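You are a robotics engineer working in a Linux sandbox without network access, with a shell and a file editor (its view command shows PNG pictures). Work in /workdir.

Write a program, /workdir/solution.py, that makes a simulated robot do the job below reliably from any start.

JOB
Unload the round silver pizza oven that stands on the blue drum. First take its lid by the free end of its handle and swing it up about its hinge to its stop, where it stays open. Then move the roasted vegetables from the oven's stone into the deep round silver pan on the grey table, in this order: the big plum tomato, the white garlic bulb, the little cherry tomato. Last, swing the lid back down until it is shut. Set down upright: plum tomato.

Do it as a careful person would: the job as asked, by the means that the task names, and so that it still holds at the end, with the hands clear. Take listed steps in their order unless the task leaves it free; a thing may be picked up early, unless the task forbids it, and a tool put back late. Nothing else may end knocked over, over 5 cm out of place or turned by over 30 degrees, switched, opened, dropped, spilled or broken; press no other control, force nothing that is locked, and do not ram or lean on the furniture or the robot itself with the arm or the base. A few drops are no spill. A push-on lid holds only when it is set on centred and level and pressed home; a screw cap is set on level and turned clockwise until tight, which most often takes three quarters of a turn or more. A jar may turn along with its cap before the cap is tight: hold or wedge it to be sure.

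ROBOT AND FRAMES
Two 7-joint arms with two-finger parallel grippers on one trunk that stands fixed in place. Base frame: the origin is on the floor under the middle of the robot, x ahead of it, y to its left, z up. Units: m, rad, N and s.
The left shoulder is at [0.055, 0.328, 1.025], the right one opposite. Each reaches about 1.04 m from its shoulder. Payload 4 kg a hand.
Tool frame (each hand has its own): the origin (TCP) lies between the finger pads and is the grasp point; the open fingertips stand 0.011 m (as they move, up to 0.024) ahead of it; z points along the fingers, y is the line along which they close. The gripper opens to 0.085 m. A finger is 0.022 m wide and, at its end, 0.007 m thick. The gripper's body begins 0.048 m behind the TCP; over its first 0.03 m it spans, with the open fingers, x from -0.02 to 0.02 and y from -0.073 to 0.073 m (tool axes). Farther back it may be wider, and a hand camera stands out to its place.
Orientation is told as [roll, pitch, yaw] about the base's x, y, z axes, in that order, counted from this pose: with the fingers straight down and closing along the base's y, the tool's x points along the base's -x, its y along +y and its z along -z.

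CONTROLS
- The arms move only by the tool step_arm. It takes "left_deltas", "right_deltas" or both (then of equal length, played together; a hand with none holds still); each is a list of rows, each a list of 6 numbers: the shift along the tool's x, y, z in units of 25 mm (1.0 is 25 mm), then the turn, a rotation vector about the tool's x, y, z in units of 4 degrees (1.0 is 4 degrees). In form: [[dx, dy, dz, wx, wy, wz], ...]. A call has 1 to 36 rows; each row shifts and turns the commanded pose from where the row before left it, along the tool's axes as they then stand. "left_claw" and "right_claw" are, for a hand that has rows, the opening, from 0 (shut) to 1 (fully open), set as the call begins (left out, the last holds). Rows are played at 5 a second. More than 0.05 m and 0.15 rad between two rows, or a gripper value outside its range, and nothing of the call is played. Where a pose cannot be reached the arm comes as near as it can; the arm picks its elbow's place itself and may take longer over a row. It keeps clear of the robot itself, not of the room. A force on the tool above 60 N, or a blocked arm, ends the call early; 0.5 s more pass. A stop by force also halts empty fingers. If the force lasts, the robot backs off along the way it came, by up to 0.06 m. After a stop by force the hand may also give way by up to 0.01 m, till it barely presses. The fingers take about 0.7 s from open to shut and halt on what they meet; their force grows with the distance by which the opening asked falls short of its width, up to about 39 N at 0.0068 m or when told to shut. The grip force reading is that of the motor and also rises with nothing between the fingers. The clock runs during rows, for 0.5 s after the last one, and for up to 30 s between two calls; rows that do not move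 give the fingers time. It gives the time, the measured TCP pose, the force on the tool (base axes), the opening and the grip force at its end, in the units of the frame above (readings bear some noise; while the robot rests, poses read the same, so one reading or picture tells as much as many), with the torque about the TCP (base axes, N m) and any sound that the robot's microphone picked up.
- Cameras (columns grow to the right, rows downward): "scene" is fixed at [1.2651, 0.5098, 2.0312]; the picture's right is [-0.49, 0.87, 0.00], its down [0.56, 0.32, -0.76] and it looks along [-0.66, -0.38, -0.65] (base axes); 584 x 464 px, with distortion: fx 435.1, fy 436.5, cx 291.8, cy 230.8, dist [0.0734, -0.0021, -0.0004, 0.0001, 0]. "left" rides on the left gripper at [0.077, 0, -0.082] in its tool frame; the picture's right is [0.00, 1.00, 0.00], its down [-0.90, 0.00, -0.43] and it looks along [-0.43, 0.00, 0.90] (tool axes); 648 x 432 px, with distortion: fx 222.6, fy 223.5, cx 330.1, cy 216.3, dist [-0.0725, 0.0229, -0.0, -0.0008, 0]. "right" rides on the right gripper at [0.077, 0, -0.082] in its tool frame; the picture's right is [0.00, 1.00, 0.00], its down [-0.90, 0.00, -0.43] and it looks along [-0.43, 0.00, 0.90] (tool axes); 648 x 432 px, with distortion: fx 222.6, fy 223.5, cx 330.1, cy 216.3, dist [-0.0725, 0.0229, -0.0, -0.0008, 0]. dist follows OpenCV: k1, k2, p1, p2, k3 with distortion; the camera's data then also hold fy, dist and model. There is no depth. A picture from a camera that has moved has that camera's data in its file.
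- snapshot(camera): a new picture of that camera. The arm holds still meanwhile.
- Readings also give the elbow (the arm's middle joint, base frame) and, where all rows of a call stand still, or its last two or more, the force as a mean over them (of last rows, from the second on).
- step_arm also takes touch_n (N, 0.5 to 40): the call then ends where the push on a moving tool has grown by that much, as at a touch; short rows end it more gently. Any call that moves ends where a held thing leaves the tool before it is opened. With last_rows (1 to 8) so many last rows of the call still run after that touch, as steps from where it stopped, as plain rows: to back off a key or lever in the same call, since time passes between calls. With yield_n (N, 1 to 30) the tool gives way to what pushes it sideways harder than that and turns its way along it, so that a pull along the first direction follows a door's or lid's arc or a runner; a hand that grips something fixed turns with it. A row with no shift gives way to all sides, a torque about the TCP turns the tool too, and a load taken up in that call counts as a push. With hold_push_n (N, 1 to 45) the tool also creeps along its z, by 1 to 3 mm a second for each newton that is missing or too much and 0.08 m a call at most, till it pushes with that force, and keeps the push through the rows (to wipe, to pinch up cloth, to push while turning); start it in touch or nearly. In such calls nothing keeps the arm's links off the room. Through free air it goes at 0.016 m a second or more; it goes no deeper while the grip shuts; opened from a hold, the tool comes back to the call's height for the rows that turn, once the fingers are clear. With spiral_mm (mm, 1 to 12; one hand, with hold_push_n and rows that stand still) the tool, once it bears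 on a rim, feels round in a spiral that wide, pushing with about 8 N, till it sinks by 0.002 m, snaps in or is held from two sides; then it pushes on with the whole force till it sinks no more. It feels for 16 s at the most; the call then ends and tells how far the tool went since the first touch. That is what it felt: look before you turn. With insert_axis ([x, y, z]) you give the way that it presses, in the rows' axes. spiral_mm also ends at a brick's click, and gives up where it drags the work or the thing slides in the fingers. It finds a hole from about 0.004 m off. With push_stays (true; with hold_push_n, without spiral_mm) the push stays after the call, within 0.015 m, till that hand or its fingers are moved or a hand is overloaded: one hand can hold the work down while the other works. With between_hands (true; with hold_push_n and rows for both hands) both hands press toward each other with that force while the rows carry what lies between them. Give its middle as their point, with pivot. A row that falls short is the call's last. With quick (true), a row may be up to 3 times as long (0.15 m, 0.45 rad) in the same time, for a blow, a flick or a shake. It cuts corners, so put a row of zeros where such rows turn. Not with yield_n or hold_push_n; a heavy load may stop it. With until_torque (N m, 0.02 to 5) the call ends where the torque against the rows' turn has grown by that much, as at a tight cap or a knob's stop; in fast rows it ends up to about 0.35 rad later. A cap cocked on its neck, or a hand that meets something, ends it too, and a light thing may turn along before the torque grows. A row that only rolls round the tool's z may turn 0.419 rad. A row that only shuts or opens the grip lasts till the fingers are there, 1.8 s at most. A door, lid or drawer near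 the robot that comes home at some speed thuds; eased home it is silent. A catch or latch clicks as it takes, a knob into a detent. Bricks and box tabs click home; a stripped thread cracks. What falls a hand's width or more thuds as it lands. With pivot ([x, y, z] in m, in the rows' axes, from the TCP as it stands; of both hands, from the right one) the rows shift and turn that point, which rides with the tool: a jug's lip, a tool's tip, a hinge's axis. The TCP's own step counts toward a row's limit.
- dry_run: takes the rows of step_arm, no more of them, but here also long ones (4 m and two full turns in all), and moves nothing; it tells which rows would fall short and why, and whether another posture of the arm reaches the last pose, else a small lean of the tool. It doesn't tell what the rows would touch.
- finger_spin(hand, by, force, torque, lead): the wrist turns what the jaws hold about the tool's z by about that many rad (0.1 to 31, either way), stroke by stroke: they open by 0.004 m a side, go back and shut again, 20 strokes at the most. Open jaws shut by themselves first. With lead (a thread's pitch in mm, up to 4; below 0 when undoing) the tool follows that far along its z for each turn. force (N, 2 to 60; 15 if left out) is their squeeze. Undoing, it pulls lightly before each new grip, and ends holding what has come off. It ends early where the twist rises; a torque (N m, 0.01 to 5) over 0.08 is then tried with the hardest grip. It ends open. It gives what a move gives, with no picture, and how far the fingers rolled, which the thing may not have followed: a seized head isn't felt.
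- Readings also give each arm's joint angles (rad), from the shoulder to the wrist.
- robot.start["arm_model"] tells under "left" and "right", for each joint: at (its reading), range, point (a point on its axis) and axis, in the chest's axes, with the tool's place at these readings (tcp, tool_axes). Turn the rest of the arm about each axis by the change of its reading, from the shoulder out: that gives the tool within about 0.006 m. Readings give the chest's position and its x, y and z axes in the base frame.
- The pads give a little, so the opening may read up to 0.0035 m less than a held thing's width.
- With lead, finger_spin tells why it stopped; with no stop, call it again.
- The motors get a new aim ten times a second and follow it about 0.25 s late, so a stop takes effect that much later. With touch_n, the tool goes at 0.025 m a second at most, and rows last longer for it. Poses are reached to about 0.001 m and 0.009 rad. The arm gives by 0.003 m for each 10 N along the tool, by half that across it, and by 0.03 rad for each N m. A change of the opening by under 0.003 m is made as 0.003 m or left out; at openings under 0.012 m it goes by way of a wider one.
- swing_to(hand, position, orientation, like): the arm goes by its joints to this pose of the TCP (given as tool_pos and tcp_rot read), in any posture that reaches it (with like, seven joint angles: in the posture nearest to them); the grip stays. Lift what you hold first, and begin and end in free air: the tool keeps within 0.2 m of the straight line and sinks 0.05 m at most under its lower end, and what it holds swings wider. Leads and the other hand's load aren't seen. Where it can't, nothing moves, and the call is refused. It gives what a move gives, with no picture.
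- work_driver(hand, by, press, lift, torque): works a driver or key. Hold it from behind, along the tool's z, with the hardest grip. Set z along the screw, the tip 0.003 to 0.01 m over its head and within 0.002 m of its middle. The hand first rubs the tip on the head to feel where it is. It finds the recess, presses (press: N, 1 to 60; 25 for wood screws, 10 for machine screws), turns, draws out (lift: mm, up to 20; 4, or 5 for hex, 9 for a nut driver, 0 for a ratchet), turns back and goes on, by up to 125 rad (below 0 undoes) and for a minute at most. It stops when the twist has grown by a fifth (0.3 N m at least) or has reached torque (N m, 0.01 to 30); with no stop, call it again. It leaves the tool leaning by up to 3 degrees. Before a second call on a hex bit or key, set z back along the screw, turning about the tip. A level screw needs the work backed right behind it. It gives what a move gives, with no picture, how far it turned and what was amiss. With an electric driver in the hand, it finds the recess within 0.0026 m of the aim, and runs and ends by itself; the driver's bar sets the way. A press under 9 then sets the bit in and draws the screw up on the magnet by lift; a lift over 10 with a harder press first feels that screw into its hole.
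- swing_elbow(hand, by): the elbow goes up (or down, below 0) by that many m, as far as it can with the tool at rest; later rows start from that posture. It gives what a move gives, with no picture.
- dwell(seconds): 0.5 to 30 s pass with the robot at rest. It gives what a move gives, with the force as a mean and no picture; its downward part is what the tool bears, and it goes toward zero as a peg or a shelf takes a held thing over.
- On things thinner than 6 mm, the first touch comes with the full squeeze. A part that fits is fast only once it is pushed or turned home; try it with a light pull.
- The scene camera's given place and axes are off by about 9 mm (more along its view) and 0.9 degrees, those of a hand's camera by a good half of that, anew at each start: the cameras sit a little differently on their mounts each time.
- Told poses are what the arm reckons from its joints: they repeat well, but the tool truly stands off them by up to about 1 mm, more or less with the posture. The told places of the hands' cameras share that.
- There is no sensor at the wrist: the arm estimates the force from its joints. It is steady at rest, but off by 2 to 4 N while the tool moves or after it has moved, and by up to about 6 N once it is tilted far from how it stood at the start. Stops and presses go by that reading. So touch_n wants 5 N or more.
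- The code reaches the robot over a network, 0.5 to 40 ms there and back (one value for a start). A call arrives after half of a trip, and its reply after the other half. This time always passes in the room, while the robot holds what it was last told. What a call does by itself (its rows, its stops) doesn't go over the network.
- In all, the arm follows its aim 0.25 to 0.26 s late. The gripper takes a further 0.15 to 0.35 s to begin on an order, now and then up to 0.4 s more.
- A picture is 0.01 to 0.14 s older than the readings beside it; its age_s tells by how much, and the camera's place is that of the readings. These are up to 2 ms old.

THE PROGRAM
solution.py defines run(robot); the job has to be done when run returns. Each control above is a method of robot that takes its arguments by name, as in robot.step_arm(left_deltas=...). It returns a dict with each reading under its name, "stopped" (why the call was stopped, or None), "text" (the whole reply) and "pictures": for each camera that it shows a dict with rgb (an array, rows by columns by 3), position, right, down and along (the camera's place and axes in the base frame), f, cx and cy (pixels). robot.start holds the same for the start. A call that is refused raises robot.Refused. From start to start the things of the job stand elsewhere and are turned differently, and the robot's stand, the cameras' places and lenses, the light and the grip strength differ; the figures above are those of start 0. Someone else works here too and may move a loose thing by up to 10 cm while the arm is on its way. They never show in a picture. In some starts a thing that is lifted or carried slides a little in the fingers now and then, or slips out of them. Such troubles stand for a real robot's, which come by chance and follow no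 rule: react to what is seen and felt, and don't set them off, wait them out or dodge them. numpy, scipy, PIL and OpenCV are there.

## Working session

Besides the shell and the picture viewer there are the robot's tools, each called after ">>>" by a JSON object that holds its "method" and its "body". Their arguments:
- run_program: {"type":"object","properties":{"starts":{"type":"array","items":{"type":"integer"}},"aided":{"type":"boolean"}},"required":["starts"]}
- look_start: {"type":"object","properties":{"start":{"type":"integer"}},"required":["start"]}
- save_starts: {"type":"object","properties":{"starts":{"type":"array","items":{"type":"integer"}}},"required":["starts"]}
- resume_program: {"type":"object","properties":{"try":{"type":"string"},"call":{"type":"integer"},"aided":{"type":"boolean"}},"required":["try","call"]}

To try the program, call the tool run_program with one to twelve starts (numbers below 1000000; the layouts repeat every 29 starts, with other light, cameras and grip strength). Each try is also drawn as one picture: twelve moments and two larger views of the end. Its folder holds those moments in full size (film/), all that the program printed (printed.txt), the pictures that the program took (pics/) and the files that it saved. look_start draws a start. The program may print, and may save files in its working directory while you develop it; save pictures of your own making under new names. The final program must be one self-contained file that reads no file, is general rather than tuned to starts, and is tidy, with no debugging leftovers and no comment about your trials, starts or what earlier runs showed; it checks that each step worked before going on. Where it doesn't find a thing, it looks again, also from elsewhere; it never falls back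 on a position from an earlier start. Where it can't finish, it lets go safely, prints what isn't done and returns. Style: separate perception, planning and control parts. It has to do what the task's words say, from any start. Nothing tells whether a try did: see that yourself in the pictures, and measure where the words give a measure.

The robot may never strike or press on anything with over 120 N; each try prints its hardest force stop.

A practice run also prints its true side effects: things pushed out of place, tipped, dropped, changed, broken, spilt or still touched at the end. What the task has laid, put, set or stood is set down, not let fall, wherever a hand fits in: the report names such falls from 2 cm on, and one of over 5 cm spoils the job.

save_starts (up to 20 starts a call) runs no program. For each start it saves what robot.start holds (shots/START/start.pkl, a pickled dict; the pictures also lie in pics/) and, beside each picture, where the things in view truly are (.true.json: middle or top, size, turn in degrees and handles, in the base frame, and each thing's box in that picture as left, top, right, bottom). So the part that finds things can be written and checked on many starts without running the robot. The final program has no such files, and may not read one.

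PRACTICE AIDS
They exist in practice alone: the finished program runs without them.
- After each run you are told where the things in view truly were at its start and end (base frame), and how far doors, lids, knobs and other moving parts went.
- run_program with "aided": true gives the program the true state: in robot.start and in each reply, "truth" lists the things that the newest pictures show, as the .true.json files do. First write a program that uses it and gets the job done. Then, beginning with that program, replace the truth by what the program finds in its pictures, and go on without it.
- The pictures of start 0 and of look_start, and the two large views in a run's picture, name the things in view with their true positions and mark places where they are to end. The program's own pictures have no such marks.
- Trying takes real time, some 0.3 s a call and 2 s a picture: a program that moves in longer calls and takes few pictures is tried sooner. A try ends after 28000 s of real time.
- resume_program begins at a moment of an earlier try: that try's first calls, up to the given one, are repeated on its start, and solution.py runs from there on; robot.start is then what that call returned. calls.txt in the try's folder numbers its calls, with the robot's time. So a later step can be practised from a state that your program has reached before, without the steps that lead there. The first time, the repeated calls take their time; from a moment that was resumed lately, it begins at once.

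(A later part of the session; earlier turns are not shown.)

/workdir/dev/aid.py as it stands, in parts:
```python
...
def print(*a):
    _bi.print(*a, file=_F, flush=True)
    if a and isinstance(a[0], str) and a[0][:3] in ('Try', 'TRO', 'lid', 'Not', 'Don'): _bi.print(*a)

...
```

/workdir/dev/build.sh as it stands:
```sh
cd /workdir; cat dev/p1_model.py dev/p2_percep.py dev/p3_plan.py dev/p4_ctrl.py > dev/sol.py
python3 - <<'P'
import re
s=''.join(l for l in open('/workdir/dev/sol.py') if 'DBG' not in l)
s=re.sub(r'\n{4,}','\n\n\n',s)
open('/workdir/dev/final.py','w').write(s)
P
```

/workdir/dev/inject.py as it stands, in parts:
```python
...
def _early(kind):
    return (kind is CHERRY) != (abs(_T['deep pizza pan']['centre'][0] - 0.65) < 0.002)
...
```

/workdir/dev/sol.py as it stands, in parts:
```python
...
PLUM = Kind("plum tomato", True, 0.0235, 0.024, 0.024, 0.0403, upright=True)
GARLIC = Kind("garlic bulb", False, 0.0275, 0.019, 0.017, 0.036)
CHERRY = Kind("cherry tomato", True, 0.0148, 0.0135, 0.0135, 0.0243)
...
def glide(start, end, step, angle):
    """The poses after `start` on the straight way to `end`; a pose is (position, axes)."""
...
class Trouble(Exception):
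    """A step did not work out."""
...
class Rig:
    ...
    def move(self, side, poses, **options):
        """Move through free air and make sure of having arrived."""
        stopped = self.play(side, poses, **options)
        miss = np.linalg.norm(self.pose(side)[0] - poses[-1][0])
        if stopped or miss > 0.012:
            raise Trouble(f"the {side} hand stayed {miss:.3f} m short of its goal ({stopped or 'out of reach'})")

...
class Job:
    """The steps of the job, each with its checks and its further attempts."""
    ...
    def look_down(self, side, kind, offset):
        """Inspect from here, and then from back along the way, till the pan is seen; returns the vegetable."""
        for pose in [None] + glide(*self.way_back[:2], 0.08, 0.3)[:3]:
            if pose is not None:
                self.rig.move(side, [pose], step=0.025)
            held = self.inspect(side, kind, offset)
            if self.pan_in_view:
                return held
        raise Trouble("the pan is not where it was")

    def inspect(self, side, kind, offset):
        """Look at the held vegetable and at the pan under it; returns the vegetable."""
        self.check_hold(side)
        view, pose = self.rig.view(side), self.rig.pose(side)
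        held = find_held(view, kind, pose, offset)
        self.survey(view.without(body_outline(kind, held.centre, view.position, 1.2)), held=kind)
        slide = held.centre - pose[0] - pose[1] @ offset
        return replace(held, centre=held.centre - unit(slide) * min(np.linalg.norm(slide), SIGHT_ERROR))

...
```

>>> {"method": "run_program", "body": {"starts": [1,5,10], "aided": true}}

```text
start 1: the program ran to its end; ended at 339 s after 163 calls; force stops 0; side effects: none; picture: runs/034_start1/film.png
truly, at the start (base frame, m): pizza oven lid middle [0.615, -0.189, 1.183], turned to -0.0 degrees (shut 0.0, open 58.0); deep pizza pan middle [0.646, 0.255, 0.92], turned -176.0 degrees; oven gas knob middle [0.532, -0.561, 0.949], turned to -0.0 degrees (shut 0.0, open 180.0); crumpled paper towel middle [0.615, -0.468, 0.872], its own corners [[0.564, -0.435, 0.869], [0.557, -0.486, 0.869], [0.665, -0.502, 0.869], [0.673, -0.451, 0.868]], 99% lying open; slicer carriage middle [0.634, 0.564, 1.09], slid to 0.0 (shut 0.0, open 0.13); slicer gauge plate middle [0.58, 0.683, 1.069], slid to 0.0 (shut 0.0, open 0.008); slicer food pusher middle [0.664, 0.633, 1.102], slid to -0.0 (shut 0.0, open 0.15)
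truly, at the end (base frame, m): pizza oven lid middle [0.615, -0.189, 1.183], turned to -0.0 degrees (shut 0.0, open 58.0); plum tomato middle [0.578, 0.209, 0.933]; deep pizza pan middle [0.646, 0.255, 0.92], turned -176.0 degrees; garlic bulb middle [0.679, 0.32, 0.935], turned -88.0 degrees; cherry tomato middle [0.666, 0.201, 0.923], turned 48.0 degrees; slicer gauge plate middle [0.58, 0.683, 1.069], slid to 0.0 (shut 0.0, open 0.008); slicer carriage middle [0.634, 0.564, 1.09], slid to 0.0 (shut 0.0, open 0.13); slicer food pusher middle [0.664, 0.633, 1.102], slid to -0.0 (shut 0.0, open 0.15); extractor pull cord middle [-0.31, -0.56, 1.412], slid to -0.0 (shut 0.0, open 0.012); deli slicer frame middle [0.656, 0.687, 1.069], turned -90.0 degrees
truly, parts that move: pizza oven lid turns from 0 (shut) to 58 (open) degrees: -0 at the start, -0 to 58 on the way, -0 at the end; oven gas knob turns from 0 (shut) to 180 (open) degrees: -0 at the start, -0 to -0 on the way, -0 at the end; slicer carriage slides from 0 (shut) to 130 (open) mm: 0 at the start, 0 to 0 on the way, 0 at the end; slicer gauge plate slides from 0 (shut) to 8 (open) mm: 0 at the start, 0 to 0 on the way, 0 at the end; slicer food pusher slides from 0 (shut) to 150 (open) mm: -0 at the start, -0 to -0 on the way, -0 at the end; oven igniter key slides from 0 (shut) to 3 (open) mm: -0 at the start, -0 to -0 on the way, -0 at the end; oven thermometer needle turns from 0 (shut) to 250 (open) degrees: 13 at the start, 13 to 13 on the way, 13 at the end; extractor pull cord slides from 0 (shut) to 12 (open) mm: -0 at the start, -0 to -0 on the way, -0 at the end
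TROUBLE stale plum tomato [ 0.69  -0.144  1.068] [ 0.611 -0.157  1.068]
TROUBLE stale pan [0.697 0.322 0.936]
TROUBLE stale cherry tomato [ 0.571 -0.073  1.058] [ 0.499 -0.108  1.058]
Trying the cherry tomato again: it does not lie between the fingers
Done: the vegetables are in the pan and the lid is shut.

start 5: the program ran to its end; ended at 326 s after 163 calls; force stops 0; side effects: none; picture: runs/034_start5/film.png
truly, at the start (base frame, m): pizza oven lid middle [0.665, -0.239, 1.183], turned to -0.0 degrees (shut 0.0, open 58.0); deep pizza pan middle [0.695, 0.262, 0.92], turned -174.0 degrees; oven thermometer needle middle [0.453, -0.126, 0.928], turned to 13.0 degrees (shut 0.0, open 250.0); slicer carriage middle [0.684, 0.514, 1.09], slid to 0.0 (shut 0.0, open 0.13); oven gas knob middle [0.582, -0.611, 0.949], turned to -0.0 degrees (shut 0.0, open 180.0); slicer gauge plate middle [0.63, 0.633, 1.069], slid to 0.0 (shut 0.0, open 0.008); slicer food pusher middle [0.714, 0.583, 1.102], slid to -0.0 (shut 0.0, open 0.15); crumpled paper towel middle [0.665, -0.518, 0.872], its own corners [[0.614, -0.485, 0.869], [0.607, -0.536, 0.869], [0.715, -0.552, 0.869], [0.723, -0.501, 0.868]], 99% lying open; slicer thickness knob middle [0.615, 0.693, 1.011], turned to 0.0 degrees (shut 0.0, open 180.0)
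truly, at the end (base frame, m): pizza oven lid middle [0.665, -0.239, 1.183], turned to -0.0 degrees (shut 0.0, open 58.0); plum tomato middle [0.636, 0.195, 0.933]; deep pizza pan middle [0.695, 0.262, 0.92], turned -174.0 degrees; garlic bulb middle [0.728, 0.291, 0.935], turned 180.0 degrees; cherry tomato middle [0.605, 0.283, 0.923], turned 160.0 degrees
truly, parts that move: pizza oven lid turns from 0 (shut) to 58 (open) degrees: -0 at the start, -0 to 58 on the way, -0 at the end; oven thermometer needle turns from 0 (shut) to 250 (open) degrees: 13 at the start, 13 to 13 on the way, 13 at the end; slicer carriage slides from 0 (shut) to 130 (open) mm: 0 at the start, 0 to 0 on the way, 0 at the end; oven gas knob turns from 0 (shut) to 180 (open) degrees: -0 at the start, -0 to -0 on the way, -0 at the end; slicer gauge plate slides from 0 (shut) to 8 (open) mm: 0 at the start, 0 to 0 on the way, 0 at the end; slicer food pusher slides from 0 (shut) to 150 (open) mm: -0 at the start, -0 to -0 on the way, -0 at the end; slicer thickness knob turns from 0 (shut) to 180 (open) degrees: 0 at the start, 0 to 0 on the way, 0 at the end; oven igniter key slides from 0 (shut) to 3 (open) mm: -0 at the start, -0 to -0 on the way, -0 at the end
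TROUBLE refused 9 swing_to [-0.735  0.005 -1.213  1.642  1.199  1.695 -1.927] [-0.002  0.164 -1.038  1.772  1.956  1.622 -1.599] the robot refused swing_to: it found no way there; nothing moved
TROUBLE stale plum tomato [ 0.653 -0.297  1.068] [ 0.58  -0.263  1.068]
TROUBLE stale pan [0.742 0.329 0.936]
TROUBLE stale cherry tomato [ 0.757 -0.288  1.058] [ 0.685 -0.254  1.058]
Trying the cherry tomato again: it does not lie between the fingers
Done: the vegetables are in the pan and the lid is shut.

start 10: the program ran to its end; ended at 297 s after 154 calls; force stops 0; side effects: none; picture: runs/034_start10/film.png
truly, at the start (base frame, m): pizza oven lid middle [0.665, -0.239, 1.183], turned to -0.0 degrees (shut 0.0, open 58.0); deep pizza pan middle [0.65, 0.22, 0.92], turned -61.0 degrees; oven thermometer needle middle [0.453, -0.126, 0.928], turned to 13.0 degrees (shut 0.0, open 250.0); slicer carriage middle [0.684, 0.514, 1.09], slid to 0.0 (shut 0.0, open 0.13); oven gas knob middle [0.582, -0.611, 0.949], turned to -0.0 degrees (shut 0.0, open 180.0); slicer gauge plate middle [0.63, 0.633, 1.069], slid to 0.0 (shut 0.0, open 0.008); slicer food pusher middle [0.714, 0.583, 1.102], slid to -0.0 (shut 0.0, open 0.15); crumpled paper towel middle [0.665, -0.518, 0.872], its own corners [[0.614, -0.485, 0.869], [0.607, -0.536, 0.869], [0.715, -0.552, 0.869], [0.723, -0.501, 0.868]], 99% lying open; slicer thickness knob middle [0.615, 0.693, 1.011], turned to 0.0 degrees (shut 0.0, open 180.0)
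truly, at the end (base frame, m): pizza oven lid middle [0.665, -0.239, 1.183], turned to -0.0 degrees (shut 0.0, open 58.0); plum tomato middle [0.649, 0.206, 0.933]; deep pizza pan middle [0.65, 0.22, 0.92], turned -61.0 degrees; garlic bulb middle [0.556, 0.236, 0.935], turned -100.0 degrees; cherry tomato middle [0.587, 0.152, 0.923], turned -94.0 degrees
truly, parts that move: pizza oven lid turns from 0 (shut) to 58 (open) degrees: -0 at the start, -0 to 58 on the way, -0 at the end; oven thermometer needle turns from 0 (shut) to 250 (open) degrees: 13 at the start, 13 to 13 on the way, 13 at the end; slicer carriage slides from 0 (shut) to 130 (open) mm: 0 at the start, 0 to 0 on the way, 0 at the end; oven gas knob turns from 0 (shut) to 180 (open) degrees: -0 at the start, -0 to -0 on the way, -0 at the end; slicer gauge plate slides from 0 (shut) to 8 (open) mm: 0 at the start, 0 to 0 on the way, 0 at the end; slicer food pusher slides from 0 (shut) to 150 (open) mm: -0 at the start, -0 to -0 on the way, -0 at the end; slicer thickness knob turns from 0 (shut) to 180 (open) degrees: 0 at the start, 0 to 0 on the way, 0 at the end; oven igniter key slides from 0 (shut) to 3 (open) mm: -0 at the start, -0 to -0 on the way, -0 at the end
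TROUBLE stale plum tomato [ 0.739 -0.32   1.068] [ 0.667 -0.286  1.068]
TROUBLE stale pan [0.703 0.291 0.936]
TROUBLE stale cherry tomato [ 0.543 -0.237  1.058] [ 0.549 -0.158  1.058]
Trying the cherry tomato again: it is not between the fingers
Done: the vegetables are in the pan and the lid is shut.
```

```bash
cd /workdir; for s in 1 5 10; do echo == $s; awk '/stale pan/{f=1} f{print; n++} n>42{exit}' runs/034_start$s/log.txt | grep "find_pan\|find_held\|step_arm\|Trying\|stale" | cut -c1-170 | tail -16; done; echo; grep -c "look_down" runs/034*/log.txt
```

```text
== 1
TROUBLE stale pan [0.697 0.322 0.936]
77 step_arm left 3  p [ 0.569 -0.232  1.107] lag [ 0.6  0.3 -0.8] F [-0.8  0.8  0.9] gap 0.0853 0.1 lift 9.9 t 174.2   
78 step_arm left 10  p [ 0.589 -0.251  1.069] lag [-0.4  0.2  0.1] F [ 1.4 -0.8  0.1] gap 0.0853 0.0 lift 7.5 t 176.7   
80 step_arm left 3 0.4235294117647058 p [ 0.588 -0.251  1.07 ] lag [ 0.   0.1 -0.3] F [ 1.4 -0.6  0.5] gap 0.0548 30.4 lift 7.5 t 178.9   
82 step_arm left 5  p [ 0.588 -0.251  1.139] lag [-0.2 -0.1  0.6] F [ 0.8 -2.1 -0.7] gap 0.0548 30.4 lift 6.9 t 181.6   
83 step_arm left 22  p [0.704 0.385 1.14 ] lag [-1.1  1.  -0.3] F [-0.6 -1.9 -0.3] gap 0.0548 29.5 lift 28.8 t 186.6   
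    find_held garl [-2.7 -1.3 -7.4] slid [-2.1 -0.9  0.1] [0.25] 0.1s
    find_pan [ 1.5 -3.4] [0.64 0.25 0.31] true [0.646, 0.255, 0.92] 0.2s
85 step_arm left 11  p [0.673 0.317 0.963] lag [ 1.  -0.6  0.2] F [-0.4 -0.2 -0.4] gap 0.0548 30.1 lift 33.5 t 190.4   
    find_held garl [ 0.5  0.5 -1.8] slid [-2.  -1.3 -0.3] [0.51] 0.1s
    find_pan [0.2 0.6] [0.73 0.34 0.47] true [0.646, 0.255, 0.92] 0.2s
87 step_arm left 7  p [0.674 0.317 0.936] lag [-0.9  0.1  0.8] F [-1.5 -1.3 -0.1] gap 0.0548 30.2 lift 31.4 t 192.9   
88 step_arm left 3 0.9999999999999999 p [0.674 0.317 0.937] lag [-0.8  0.  -0.4] F [-1.5 -1.5  0.7] gap 0.0848 0.1 lift 31.5 t 194.6   
89 step_arm left 6  p [0.627 0.296 1.005] lag [0.3 0.5 0.1] F [-0.1 -1.1  0.6] gap 0.0848 0.0 lift 53.4 t 196.4   
    find_pan [-1.8 -1.4] [0.7  0.42 0.56] true [0.646, 0.255, 0.92] 0.2s
TROUBLE stale cherry tomato [ 0.571 -0.073  1.058] [ 0.499 -0.108  1.058]
== 5
TROUBLE stale pan [0.742 0.329 0.936]
75 step_arm left 3  p [ 0.538 -0.12   1.111] lag [ 0.5  0.2 -0.5] F [-1.8 -0.5  1.4] gap 0.0852 0.1 lift 17.0 t 162.0   
76 step_arm left 10  p [ 0.553 -0.133  1.069] lag [-0.8 -0.2  0.5] F [-0.9  0.   0.1] gap 0.0852 0.0 lift 14.8 t 164.6   
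78 step_arm left 3 0.4235294117647058 p [ 0.553 -0.133  1.069] lag [-0.8 -0.2  0.7] F [-1.   0.1  0.7] gap 0.0576 22.3 lift 14.8 t 166.8   
80 step_arm left 5  p [ 0.552 -0.133  1.139] lag [0.3 0.4 0.5] F [-0.1 -1.3  0.5] gap 0.0576 22.8 lift 14.1 t 169.3   
81 step_arm left 17  p [0.769 0.323 1.139] lag [-2.6  0.7  0.5] F [-0.2 -0.4  0.3] gap 0.0576 22.8 lift 9.8 t 173.4   
    find_held garl [ 2.4 -1.1 -2.9] slid [-3.1  1.   1. ] [0.29] 0.1s
    find_pan [ 1.4 -3.9] [0.64 0.44 0.5 ] true [0.695, 0.262, 0.92] 0.2s
83 step_arm left 11  p [0.725 0.29  0.961] lag [ 0.7  0.3 -1. ] F [ 0.5 -1.3  0.1] gap 0.0576 22.2 lift 13.6 t 177.1   
    find_held garl [ 3.  -1.4 -0.4] slid [-3.7  1.3  0.5] [0.3] 0.1s
    find_pan [-1.3  1.5] [0.66 0.26 0.55] true [0.695, 0.262, 0.92] 0.3s
85 step_arm left 7  p [0.725 0.29  0.935] lag [-0.5 -0.2  0.8] F [-1.1 -1.  -0.2] gap 0.0576 22.0 lift 13.3 t 179.7   
86 step_arm left 3 0.9999999999999999 p [0.725 0.29  0.935] lag [-0.5 -0.2  0.8] F [-1.2 -1.   0.4] gap 0.0852 0.1 lift 13.3 t 181.4   
87 step_arm left 6  p [0.69  0.284 1.012] lag [ 0.2 -0.3 -0.8] F [ 0.5  0.1 -0.5] gap 0.0852 0.0 lift 17.7 t 183.1   
    find_pan [-3.3 -1.2] [0.68 0.39 0.6 ] true [0.695, 0.262, 0.92] 0.2s
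TROUBLE stale cherry tomato [ 0.757 -0.288  1.058] [ 0.685 -0.254  1.058]
== 10
67 step_arm right 4  p [ 0.489 -0.356  1.106] lag [ 0.  -0.1  0.1] F [-2.2 -0.8  0.6] gap 0.0851 0.1 lift 50.5 t 141.6   
68 step_arm right 9  p [ 0.51  -0.34   1.069] lag [-0.2 -0.2  0.5] F [-2.6  0.1  1.7] gap 0.0851 0.2 lift 46.1 t 143.9   
70 step_arm right 3 0.4235294117647058 p [ 0.51 -0.34  1.07] lag [0.1 0.3 0. ] F [-2.6 -0.2  2.7] gap 0.0544 40.5 lift 46.2 t 146.3   
72 step_arm right 5  p [ 0.51 -0.34  1.14] lag [ 0.1 -0.3 -0.7] F [-1.8 -0.4 -0.1] gap 0.0544 41.0 lift 46.7 t 148.8   
73 step_arm right 20  p [0.617 0.238 1.14 ] lag [-2.6  0.6 -0.4] F [-2.2 -0.4  0.4] gap 0.0544 41.1 lift 5.6 t 153.3   
    find_held garl [4.7 2.6 2.2] slid [-1.8  1.2  0.1] [0.37] 0.2s
    find_pan [1.3 4.5] [0.69 0.37 0.71] true [0.65, 0.22, 0.92] 0.2s
75 step_arm right 12  p [0.555 0.237 0.958] lag [ 0.7 -0.9  0.7] F [-2.2 -0.7  0.7] gap 0.0544 41.2 lift 8.5 t 157.3   
    find_held garl [ 4.8  0.6 -0.2] slid [-1.7  1.6  0.7] [0.43] 0.1s
    find_pan [-0.7 -1.5] [0.57 0.37 0.54] true [0.65, 0.22, 0.92] 0.2s
77 step_arm right 6  p [0.555 0.236 0.936] lag [0.  0.3 0. ] F [-2.1  0.9  1.1] gap 0.0544 41.0 lift 8.3 t 159.5   
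78 step_arm right 3 0.9999999999999999 p [0.555 0.236 0.936] lag [0.  0.3 0. ] F [-2.6  0.9  1.4] gap 0.0851 0.0 lift 8.3 t 161.0   
79 step_arm right 6  p [0.514 0.208 1.006] lag [ 0.7  0.1 -0.5] F [-0.8 -0.4 -0.1] gap 0.0851 0.0 lift 12.6 t 162.7   
    find_pan [-1.4 -1.5] [0.73 0.44 0.85] true [0.65, 0.22, 0.92] 0.3s
TROUBLE stale cherry tomato [ 0.543 -0.237  1.058] [ 0.549 -0.158  1.058]
83 step_arm right 3 0.7011764705882353 p [ 0.508 -0.169  1.148] lag [   6.7  376.9 -143.1] F [-1.8 -0.2  1. ] gap 0.0592 0.0 lift 47.7 t 172.8   

runs/034_start1/log.txt:3
runs/034_start10/log.txt:3
runs/034_start5/log.txt:3
```

```bash
cd /workdir; awk '/stale cherry/{f=1} f{print; n++} n>45{exit}' runs/034_start10/log.txt | cut -c1-210
```

```text
TROUBLE stale cherry tomato [ 0.543 -0.237  1.058] [ 0.549 -0.158  1.058]
81 swing right dev 0.068 t 168.5 
82 swing right dev 0.011 t 170.5 
83 step_arm right 3 0.7011764705882353 p [ 0.508 -0.169  1.148] lag [   6.7  376.9 -143.1] F [-1.8 -0.2  1. ] gap 0.0592 0.0 lift 47.7 t 172.8   
PLAN [ 0.794  0.049  0.461  1.592  0.002  1.038 -0.052] to the cherry tomato right 0.39 1.0 z [ 0.432  0.128 -0.893] 3.2s
84 snap right ['_p', 'deliver', 'attempt']
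85 step_arm right 3  p [ 0.526 -0.165  1.112] lag [-0.3  0.8  0.3] F [-2.2 -0.5  1.8] gap 0.0592 0.0 lift 43.0 t 173.9   
86 step_arm right 9  p [ 0.545 -0.158  1.072] lag [-0.  -1.   0.1] F [-2.3 -0.5  0.8] gap 0.0592 0.1 lift 37.5 t 176.3   
87 snap right ['_p', 'deliver', 'attempt']
    find_pan None [0.47 0.64 0.1 ] true [0.65, 0.22, 0.92] 0.3s
    find_vegetables cher 0.16 true [[0.649, 0.206, 0.933], [0.556, 0.236, 0.935], [0.542, -0.237, 1.058]] 0.2s
    find_vegetables plum 0.87 [2.3 8.8 0. ] lean 9/7 | garl 0.49 true [[0.649, 0.206, 0.933], [0.556, 0.236, 0.935], [0.542, -0.237, 1.058]] 0.2s
    find_vegetables  0.0s
88 step_arm right 3 0.2858823529411764 p [ 0.545 -0.158  1.072] lag [ 0.1 -1.   0.3] F [-2.4 -0.3  1. ] gap 0.0244 0.0 lift 37.5 t 178.7   
89 step_arm right 3 0.7011764705882353 p [ 0.545 -0.158  1.072] lag [ 0.1 -1.   0.3] F [-2.6 -0.5  1.2] gap 0.0603 0.0 lift 37.5 t 180.4   
90 step_arm right 3 0.2564705882352941 p [ 0.545 -0.158  1.072] lag [ 0.2 -1.   0.3] F [-2.4 -0.5  1.2] gap 0.0211 0.1 lift 37.5 t 182.1   
Trying the cherry tomato again: it is not between the fingers
91 step_arm right 3 0.66 p [ 0.545 -0.158  1.072] lag [ 0.1 -1.   0.3] F [-2.1 -0.8  1.2] gap 0.0562 0.1 lift 37.5 t 183.8   
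92 step_arm right 6  p [ 0.508 -0.169  1.149] lag [ 1.2  0.2 -0.8] F [-1.6 -0.9  0.4] gap 0.0562 0.1 lift 46.6 t 185.5   
93 swing right dev 0.033 t 187.6 
94 step_arm right 3 1.0 p [ 0.453 -0.185  1.24 ] lag [ 55.8  16.  -91.8] F [-3.2  0.1  1.5] gap 0.0851 0.1 lift 63.6 t 189.1   
PLAN [ 0.765 -0.137  0.31   1.505  0.125  1.223  0.077] to have a look right 0.02 1.0 z [ 0.499  0.155 -0.852] 0.7s
95 snap right ['locate', 'deliver', 'attempt']
    find_pan [1.9 0.6] [0.6  0.35 0.74] true [0.65, 0.22, 0.92] 0.2s
    find_vegetables cher 0.93 [ 1.4  2.2 -0.5] true [[0.649, 0.206, 0.933], [0.556, 0.236, 0.935], [0.542, -0.237, 1.058]] 0.3s
    find_vegetables plum 0.85 [2.9 8.  0. ] lean 4/7 | garl 0.82 [ 4.1  6.7 -0.5] true [[0.649, 0.206, 0.933], [0.556, 0.236, 0.935], [0.542, -0.237, 1.058]] 0.3s
    find_vegetables  0.0s
96 swing right dev 0.031 t 196.2 
97 step_arm right 3 0.7011764705882353 p [ 0.508 -0.259  1.148] lag [ 0.9 90.4  0.2] F [-2.  -0.5  1. ] gap 0.0603 0.2 lift 78.3 t 198.0   
PLAN [ 0.937  0.026  1.018  1.633 -0.353  1.13   0.771] to the cherry tomato right 0.37 1.0 z [ 0.383  0.264 -0.885] 3.7s
98 snap right ['_p', 'deliver', 'attempt']
    find_pan [-1.4 11.9] [0.77 0.59 0.24] true [0.65, 0.22, 0.92] 0.3s
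    find_vegetables cher 0.99 [ 1.4  0.6 -0.5] true [[0.649, 0.206, 0.933], [0.556, 0.236, 0.935], [0.542, -0.237, 1.058]] 0.4s
    find_vegetables plum 0.62 [ 3.1 12.3  0. ] lean 0/7 | garl 0.76 [ 3.8  9.2 -0.5] true [[0.649, 0.206, 0.933], [0.556, 0.236, 0.935], [0.542, -0.237, 1.058]] 0.3s
    find_vegetables  0.0s
99 step_arm right 4  p [ 0.523 -0.251  1.112] lag [ 0.3  0.3 -0. ] F [-1.  -1.1  1.3] gap 0.0603 0.0 lift 66.7 t 200.3   
100 step_arm right 10  p [ 0.54  -0.239  1.072] lag [-0.1  0.7  0.2] F [-1.5 -1.7  1.7] gap 0.0603 0.2 lift 55.9 t 202.8   
101 snap right ['_p', 'deliver', 'attempt']
    find_pan None [0.26 0.   0.01] true [0.65, 0.22, 0.92] 0.3s
    find_vegetables cher 0.97 [ 1.4  0.1 -0.5] true [[0.649, 0.206, 0.933], [0.556, 0.236, 0.935], [0.542, -0.237, 1.058]] 0.3s
    find_vegetables plum -inf | garl -inf true [[0.649, 0.206, 0.933], [0.556, 0.236, 0.935], [0.542, -0.237, 1.058]] 0.1s
    find_vegetables  0.0s
102 step_arm right 3 0.2858823529411764 p [ 0.54  -0.239  1.072] lag [ 0.4  0.3 -0.3] F [-1.7 -1.5  0.8] gap 0.0278 11.0 lift 55.7 t 205.7   
104 step_arm right 5  p [ 0.541 -0.239  1.142] lag [-0.4  0.2  0.2] F [-2.4 -1.  -0.5] gap 0.0278 10.4 lift 58.2 t 208.2   
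105 step_arm right 13  p [0.592 0.148 1.143] lag [ 1.  -0.8 -0.5] F [-2.  -1.   1.4] gap 0.0278 10.5 lift 11.5 t 211.7   
106 snap right ['look_down', 'set_down', 'deliver']
```

```bash
cd /workdir/dev; python3 - <<'P'
p='p4_ctrl.py'; s=open(p).read()
old=s[s.index("        for pose in [None] + glide("):s.index("    def inspect(self")]
new='''        further_back = glide(*self.way_back[:2], 0.08, 0.3)[:3]
        while True:
            held = self.inspect(side, kind, offset)
            if self.pan_in_view:
                return held
            if not further_back:
                raise Trouble("the pan is not where it was")
            self.rig.move(side, [further_back.pop(0)], step=0.025)

'''
open(p,'w').write(s.replace(old,new))
P
cat > inject3.py <<'P'

# ---- development only: the pan is not recognised in some views; an early touch ----
_count = {}
_inspect = Job.inspect
def _in(self, side, kind, offset):
    n = _count[kind] = _count.get(kind, 0) + 1
    pan = self.world.pan
    held = _inspect(self, side, kind, offset)
    if (kind is PLUM and n <= 4) or (kind is GARLIC and n <= 2) or (kind is CHERRY and n == 2):
        print('TROUBLE blind', kind.name, n, 'really', self.pan_in_view)
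        self.pan_in_view = False; self.world.pan = pan
    return held
Job.inspect = _in
_lower = Job.lower; _early = set()
def _lo(self, side, held, down):
    r = _lower(self, side, held, down); print('lower short by', held.kind.name, round(r, 4))
    if held.kind is PLUM and not _early:
        _early.add(1); print('TROUBLE early touch'); return 0.02
    return r
Job.lower = _lo
P
sh build.sh; cd /workdir; cat dev/sol.py dev/aid.py dev/inject3.py > solution.py; python3 -c "import ast;ast.parse(open('solution.py').read())"; diff dev_bak2/final_20of20.py dev/final.py
```

```text
672c672,674
<     return centre if shown.mean() > 0.33 and votes[0].sum() > 0.45 * shown[0].sum() else None
---
>     evidence = votes.sum(axis=1) / np.maximum(shown.sum(axis=1), 1) @ [0.6, 0.4]
>     needed = max(0.36, 0.72 - 1.2 * shown.mean())       # the less of the pan is in view, the better it has to fit
>     return centre if shown.mean() > 0.15 and evidence > needed else None
1502a1505
>         self.pan_in_view = False                        # whether the last survey showed the pan
1635c1638,1639
<         if pan is not None:
---
>         self.pan_in_view = pan is not None
>         if self.pan_in_view:
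1763a1768,1769
>                 if not self.pan_in_view:
>                     self.locate_pan()
1813,1814c1819,1820
<         for _ in range(4):
<             held = self.inspect(side, kind, offset)
---
>         for attempt in range(4):
>             held = self.look_down(side, kind, offset)
1822c1828,1829
<             if flat_distance(world.pan, pan) < PAN_PLAY:
---
>             pan_in_place = flat_distance(world.pan, pan) < PAN_PLAY if self.pan_in_view else attempt > 0
>             if pan_in_place and self.lower(side, held, down) < 0.008 + 0.004 * attempt:
1826,1829c1833
<             raise Trouble("the pan does not stay in one place")
<         position, axes = rig.pose(side)
<         drop = min(held.centre[2] - kind.waist - PAN_FLOOR - 0.001, position[2] - down[0][2] + 0.002)
<         rig.play(side, [(position - drop * UP, axes)], step=0.004, touch_n=5)
---
>             raise Trouble("it does not get down to the pan's floor")
1837a1842,1859
> 
>     def lower(self, side, held, down):
>         """Lower the held vegetable onto the pan's floor; returns how far short of that a touch stopped it."""
>         position, axes = self.rig.pose(side)
>         drop = min(held.centre[2] - held.kind.waist - PAN_FLOOR - 0.001, position[2] - down[0][2] + 0.002)
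>         self.rig.play(side, [(position - drop * UP, axes)], step=0.004, touch_n=5)
>         return self.rig.pose(side)[0][2] - (position[2] - drop)
> 
>     def look_down(self, side, kind, offset):
>         """Inspect from here, and then from back along the way, till the pan is seen; returns the vegetable."""
>         further_back = glide(*self.way_back[:2], 0.08, 0.3)[:3]
>         while True:
>             held = self.inspect(side, kind, offset)
>             if self.pan_in_view:
>                 return held
>             if not further_back:
>                 raise Trouble("the pan is not where it was")
>             self.rig.move(side, [further_back.pop(0)], step=0.025)
```

>>> {"method": "run_program", "body": {"starts": [2,9], "aided": true}}

```text
start 2: the program ran to its end; ended at 404 s after 195 calls; force stops 0; side effects: none; picture: runs/035_start2/film.png
truly, at the start (base frame, m): pizza oven lid middle [0.665, -0.189, 1.183], turned to -0.0 degrees (shut 0.0, open 58.0); deep pizza pan middle [0.651, 0.263, 0.92], turned 54.0 degrees; oven thermometer needle middle [0.453, -0.076, 0.928], turned to 13.0 degrees (shut 0.0, open 250.0); oven gas knob middle [0.582, -0.561, 0.949], turned to -0.0 degrees (shut 0.0, open 180.0); slicer carriage middle [0.684, 0.564, 1.09], slid to 0.0 (shut 0.0, open 0.13); crumpled paper towel middle [0.665, -0.468, 0.872], its own corners [[0.614, -0.435, 0.869], [0.607, -0.486, 0.869], [0.715, -0.502, 0.869], [0.723, -0.451, 0.868]], 99% lying open; slicer gauge plate middle [0.63, 0.683, 1.069], slid to 0.0 (shut 0.0, open 0.008)
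truly, at the end (base frame, m): pizza oven lid middle [0.665, -0.189, 1.183], turned to -0.0 degrees (shut 0.0, open 58.0); plum tomato middle [0.611, 0.224, 0.933]; deep pizza pan middle [0.651, 0.263, 0.92], turned 54.0 degrees; garlic bulb middle [0.734, 0.283, 0.935], turned -122.0 degrees; cherry tomato middle [0.643, 0.312, 0.923], turned 112.0 degrees
truly, parts that move: pizza oven lid turns from 0 (shut) to 58 (open) degrees: -0 at the start, -0 to 58 on the way, -0 at the end; oven thermometer needle turns from 0 (shut) to 250 (open) degrees: 13 at the start, 13 to 13 on the way, 13 at the end; oven gas knob turns from 0 (shut) to 180 (open) degrees: -0 at the start, -0 to -0 on the way, -0 at the end; slicer carriage slides from 0 (shut) to 130 (open) mm: 0 at the start, 0 to 0 on the way, 0 at the end; slicer gauge plate slides from 0 (shut) to 8 (open) mm: 0 at the start, 0 to 0 on the way, 0 at the end; oven igniter key slides from 0 (shut) to 3 (open) mm: -0 at the start, -0 to -0 on the way, -0 at the end; slicer thickness knob turns from 0 (shut) to 180 (open) degrees: 0 at the start, 0 to 0 on the way, 0 at the end; slicer food pusher slides from 0 (shut) to 150 (open) mm: -0 at the start, -0 to -0 on the way, -0 at the end
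TROUBLE refused 9 swing_to [-0.086  0.124 -1.306  1.457  1.573  1.475 -1.279] [ 0.372  0.267 -1.042  2.121  2.363  1.345 -0.92 ] the robot refused swing_to: it found no way there; nothing moved
TROUBLE blind plum tomato 1 really True
TROUBLE blind plum tomato 2 really True
TROUBLE blind plum tomato 3 really True
TROUBLE blind plum tomato 4 really True
Trying the plum tomato again: the pan is not where it was
TROUBLE early touch
TROUBLE blind garlic bulb 1 really True
TROUBLE blind garlic bulb 2 really True
TROUBLE blind cherry tomato 2 really True
Done: the vegetables are in the pan and the lid is shut.

start 9: the program ran to its end; ended at 380 s after 190 calls; force stops 0; side effects: none; picture: runs/035_start9/film.png
truly, at the start (base frame, m): pizza oven lid middle [0.852, -0.053, 1.183], turned to -0.0 degrees (shut 0.0, open 58.0); deep pizza pan middle [0.586, 0.258, 0.92], turned -131.0 degrees; slicer carriage middle [0.333, 0.493, 1.09], slid to 0.0 (shut 0.0, open 0.13); slicer food pusher middle [0.304, 0.564, 1.102], slid to -0.0 (shut 0.0, open 0.15); slicer gauge plate middle [0.211, 0.54, 1.069], slid to 0.0 (shut 0.0, open 0.008); deli slicer frame middle [0.261, 0.596, 1.069], turned -45.0 degrees; oven igniter key middle [0.637, -0.124, 1.026], slid to -0.0 (shut 0.0, open 0.003); oven thermometer needle middle [0.621, -0.122, 0.928], turned to 13.0 degrees (shut 0.0, open 250.0); plastic tag middle [0.545, 0.644, 0.909], turned -70.0 degrees
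truly, at the end (base frame, m): pizza oven lid middle [0.852, -0.053, 1.183], turned to -0.0 degrees (shut 0.0, open 58.0); plum tomato middle [0.623, 0.266, 0.933]; deep pizza pan middle [0.586, 0.258, 0.92], turned -131.0 degrees; garlic bulb middle [0.576, 0.178, 0.935], turned 115.0 degrees; cherry tomato middle [0.557, 0.313, 0.923], turned -169.0 degrees; slicer thickness knob middle [0.157, 0.572, 1.011], turned to 0.0 degrees (shut 0.0, open 180.0); slicer gauge plate middle [0.211, 0.54, 1.069], slid to 0.0 (shut 0.0, open 0.008); slicer food pusher middle [0.304, 0.564, 1.102], slid to -0.0 (shut 0.0, open 0.15); deli slicer frame middle [0.261, 0.596, 1.069], turned -45.0 degrees; slicer carriage middle [0.333, 0.493, 1.09], slid to 0.0 (shut 0.0, open 0.13)
truly, parts that move: pizza oven lid turns from 0 (shut) to 58 (open) degrees: -0 at the start, -0 to 58 on the way, -0 at the end; slicer carriage slides from 0 (shut) to 130 (open) mm: 0 at the start, 0 to 0 on the way, 0 at the end; slicer food pusher slides from 0 (shut) to 150 (open) mm: -0 at the start, -0 to -0 on the way, -0 at the end; slicer gauge plate slides from 0 (shut) to 8 (open) mm: 0 at the start, 0 to 0 on the way, 0 at the end; oven igniter key slides from 0 (shut) to 3 (open) mm: -0 at the start, -0 to -0 on the way, -0 at the end; oven thermometer needle turns from 0 (shut) to 250 (open) degrees: 13 at the start, 13 to 13 on the way, 13 at the end; oven gas knob turns from 0 (shut) to 180 (open) degrees: -0 at the start, -0 to -0 on the way, -0 at the end; slicer thickness knob turns from 0 (shut) to 180 (open) degrees: 0 at the start, 0 to 0 on the way, 0 at the end
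TROUBLE blind plum tomato 1 really True
TROUBLE blind plum tomato 2 really False
TROUBLE blind plum tomato 3 really False
TROUBLE blind plum tomato 4 really False
Trying the plum tomato again: the pan is not where it was
TROUBLE early touch
TROUBLE blind garlic bulb 1 really True
TROUBLE blind garlic bulb 2 really True
TROUBLE blind cherry tomato 2 really True
Done: the vegetables are in the pan and the lid is shut.
```

```bash
cd /workdir; grep -h "lower short" runs/035*/log.txt; grep -h "lean" runs/035_start2/log.txt | tail -1 | cut -c1-120;  grep -h "lean" runs/035_start9/log.txt | tail -1 | cut -c1-120; awk '/blind plum tomato 1/{f=1} f{print; n++} n>16{exit}' runs/035_start9/log.txt | cut -c1-150
cp dev/final.py solution.py; grep -c DBG solution.py; awk 'length>120' solution.py | wc -l; python3 -m pyflakes solution.py 2>&1 | head; python3 -c "import solution" && echo ok; grep -n "open(\|pickle\|truth" solution.py; wc -l solution.py; cp -r dev dev_bak3
```

```text
lower short by plum tomato 0.0002
lower short by plum tomato 0.0008
lower short by garlic bulb -0.0002
lower short by cherry tomato 0.0009
lower short by plum tomato 0.0004
lower short by plum tomato 0.0005
lower short by garlic bulb 0.0001
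lower short by cherry tomato -0.0005
    find_vegetables plum 0.96 [0.4 0.  0. ] lean 2/7 | cher 0.93 [-0.5  0.1 -0.5] | garl 0.88 [ 0.9  2.5 -0.5] true [[0.
    find_vegetables plum 0.96 [ 0.3 -0.4  0. ] lean 1/0 | cher 0.85 [ 0.9 -0.4 -0.5] | garl 1.13 [ 3.6  0.4 -0.5] true [
TROUBLE blind plum tomato 1 really True
55 step_arm left 3  p [0.706 0.191 1.14 ] lag [-1.7 -0.7 -0.1] F [-1.5 -0.2 -2.7] gap 0.0415 9.0 lift 29.1 t 114.3   
56 snap left ['_in', 'look_down', 'set_down']
    find_held plum [-0.5 -0.4 -1.1] slid [ 2.2  0.5 -1.1] [0.9] lean 4/5 0.1s
    find_pan None [0.94 0.89 0.15] true [0.586, 0.258, 0.92] 0.2s
    find_vegetables cher 0.77 [-4.1  2.1 -0.5] | garl 0.54 true [[0.709, 0.192, 1.137], [0.792, -0.192, 1.07], [0.851, -0.03, 1.058]] 0.6s
    find_vegetables  0.0s
    find_vegetables  0.0s
TROUBLE blind plum tomato 2 really False
57 step_arm left 3  p [0.753 0.148 1.14 ] lag [0.6 0.3 0.2] F [-1.4  0.3 -4.1] gap 0.0415 9.2 lift 18.3 t 116.4   
58 snap left ['_in', 'look_down', 'set_down']
    find_held plum [-0.2 -0.4 -1.6] slid [ 1.9  1.2 -0.8] [1.0] lean 4/8 0.1s
    find_pan None [0.08 0.73 0.25] true [0.586, 0.258, 0.92] 0.3s
    find_vegetables cher 0.73 [-3.   2.6 -0.5] | garl 0.58 true [[0.756, 0.149, 1.137], [0.792, -0.192, 1.07], [0.851, -0.03, 1.058]] 0.6s
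    find_vegetables  0.0s
    find_vegetables  0.0s
TROUBLE blind plum tomato 3 really False
0
0
python3.13: No module named pyflakes
ok
1911 solution.py
```

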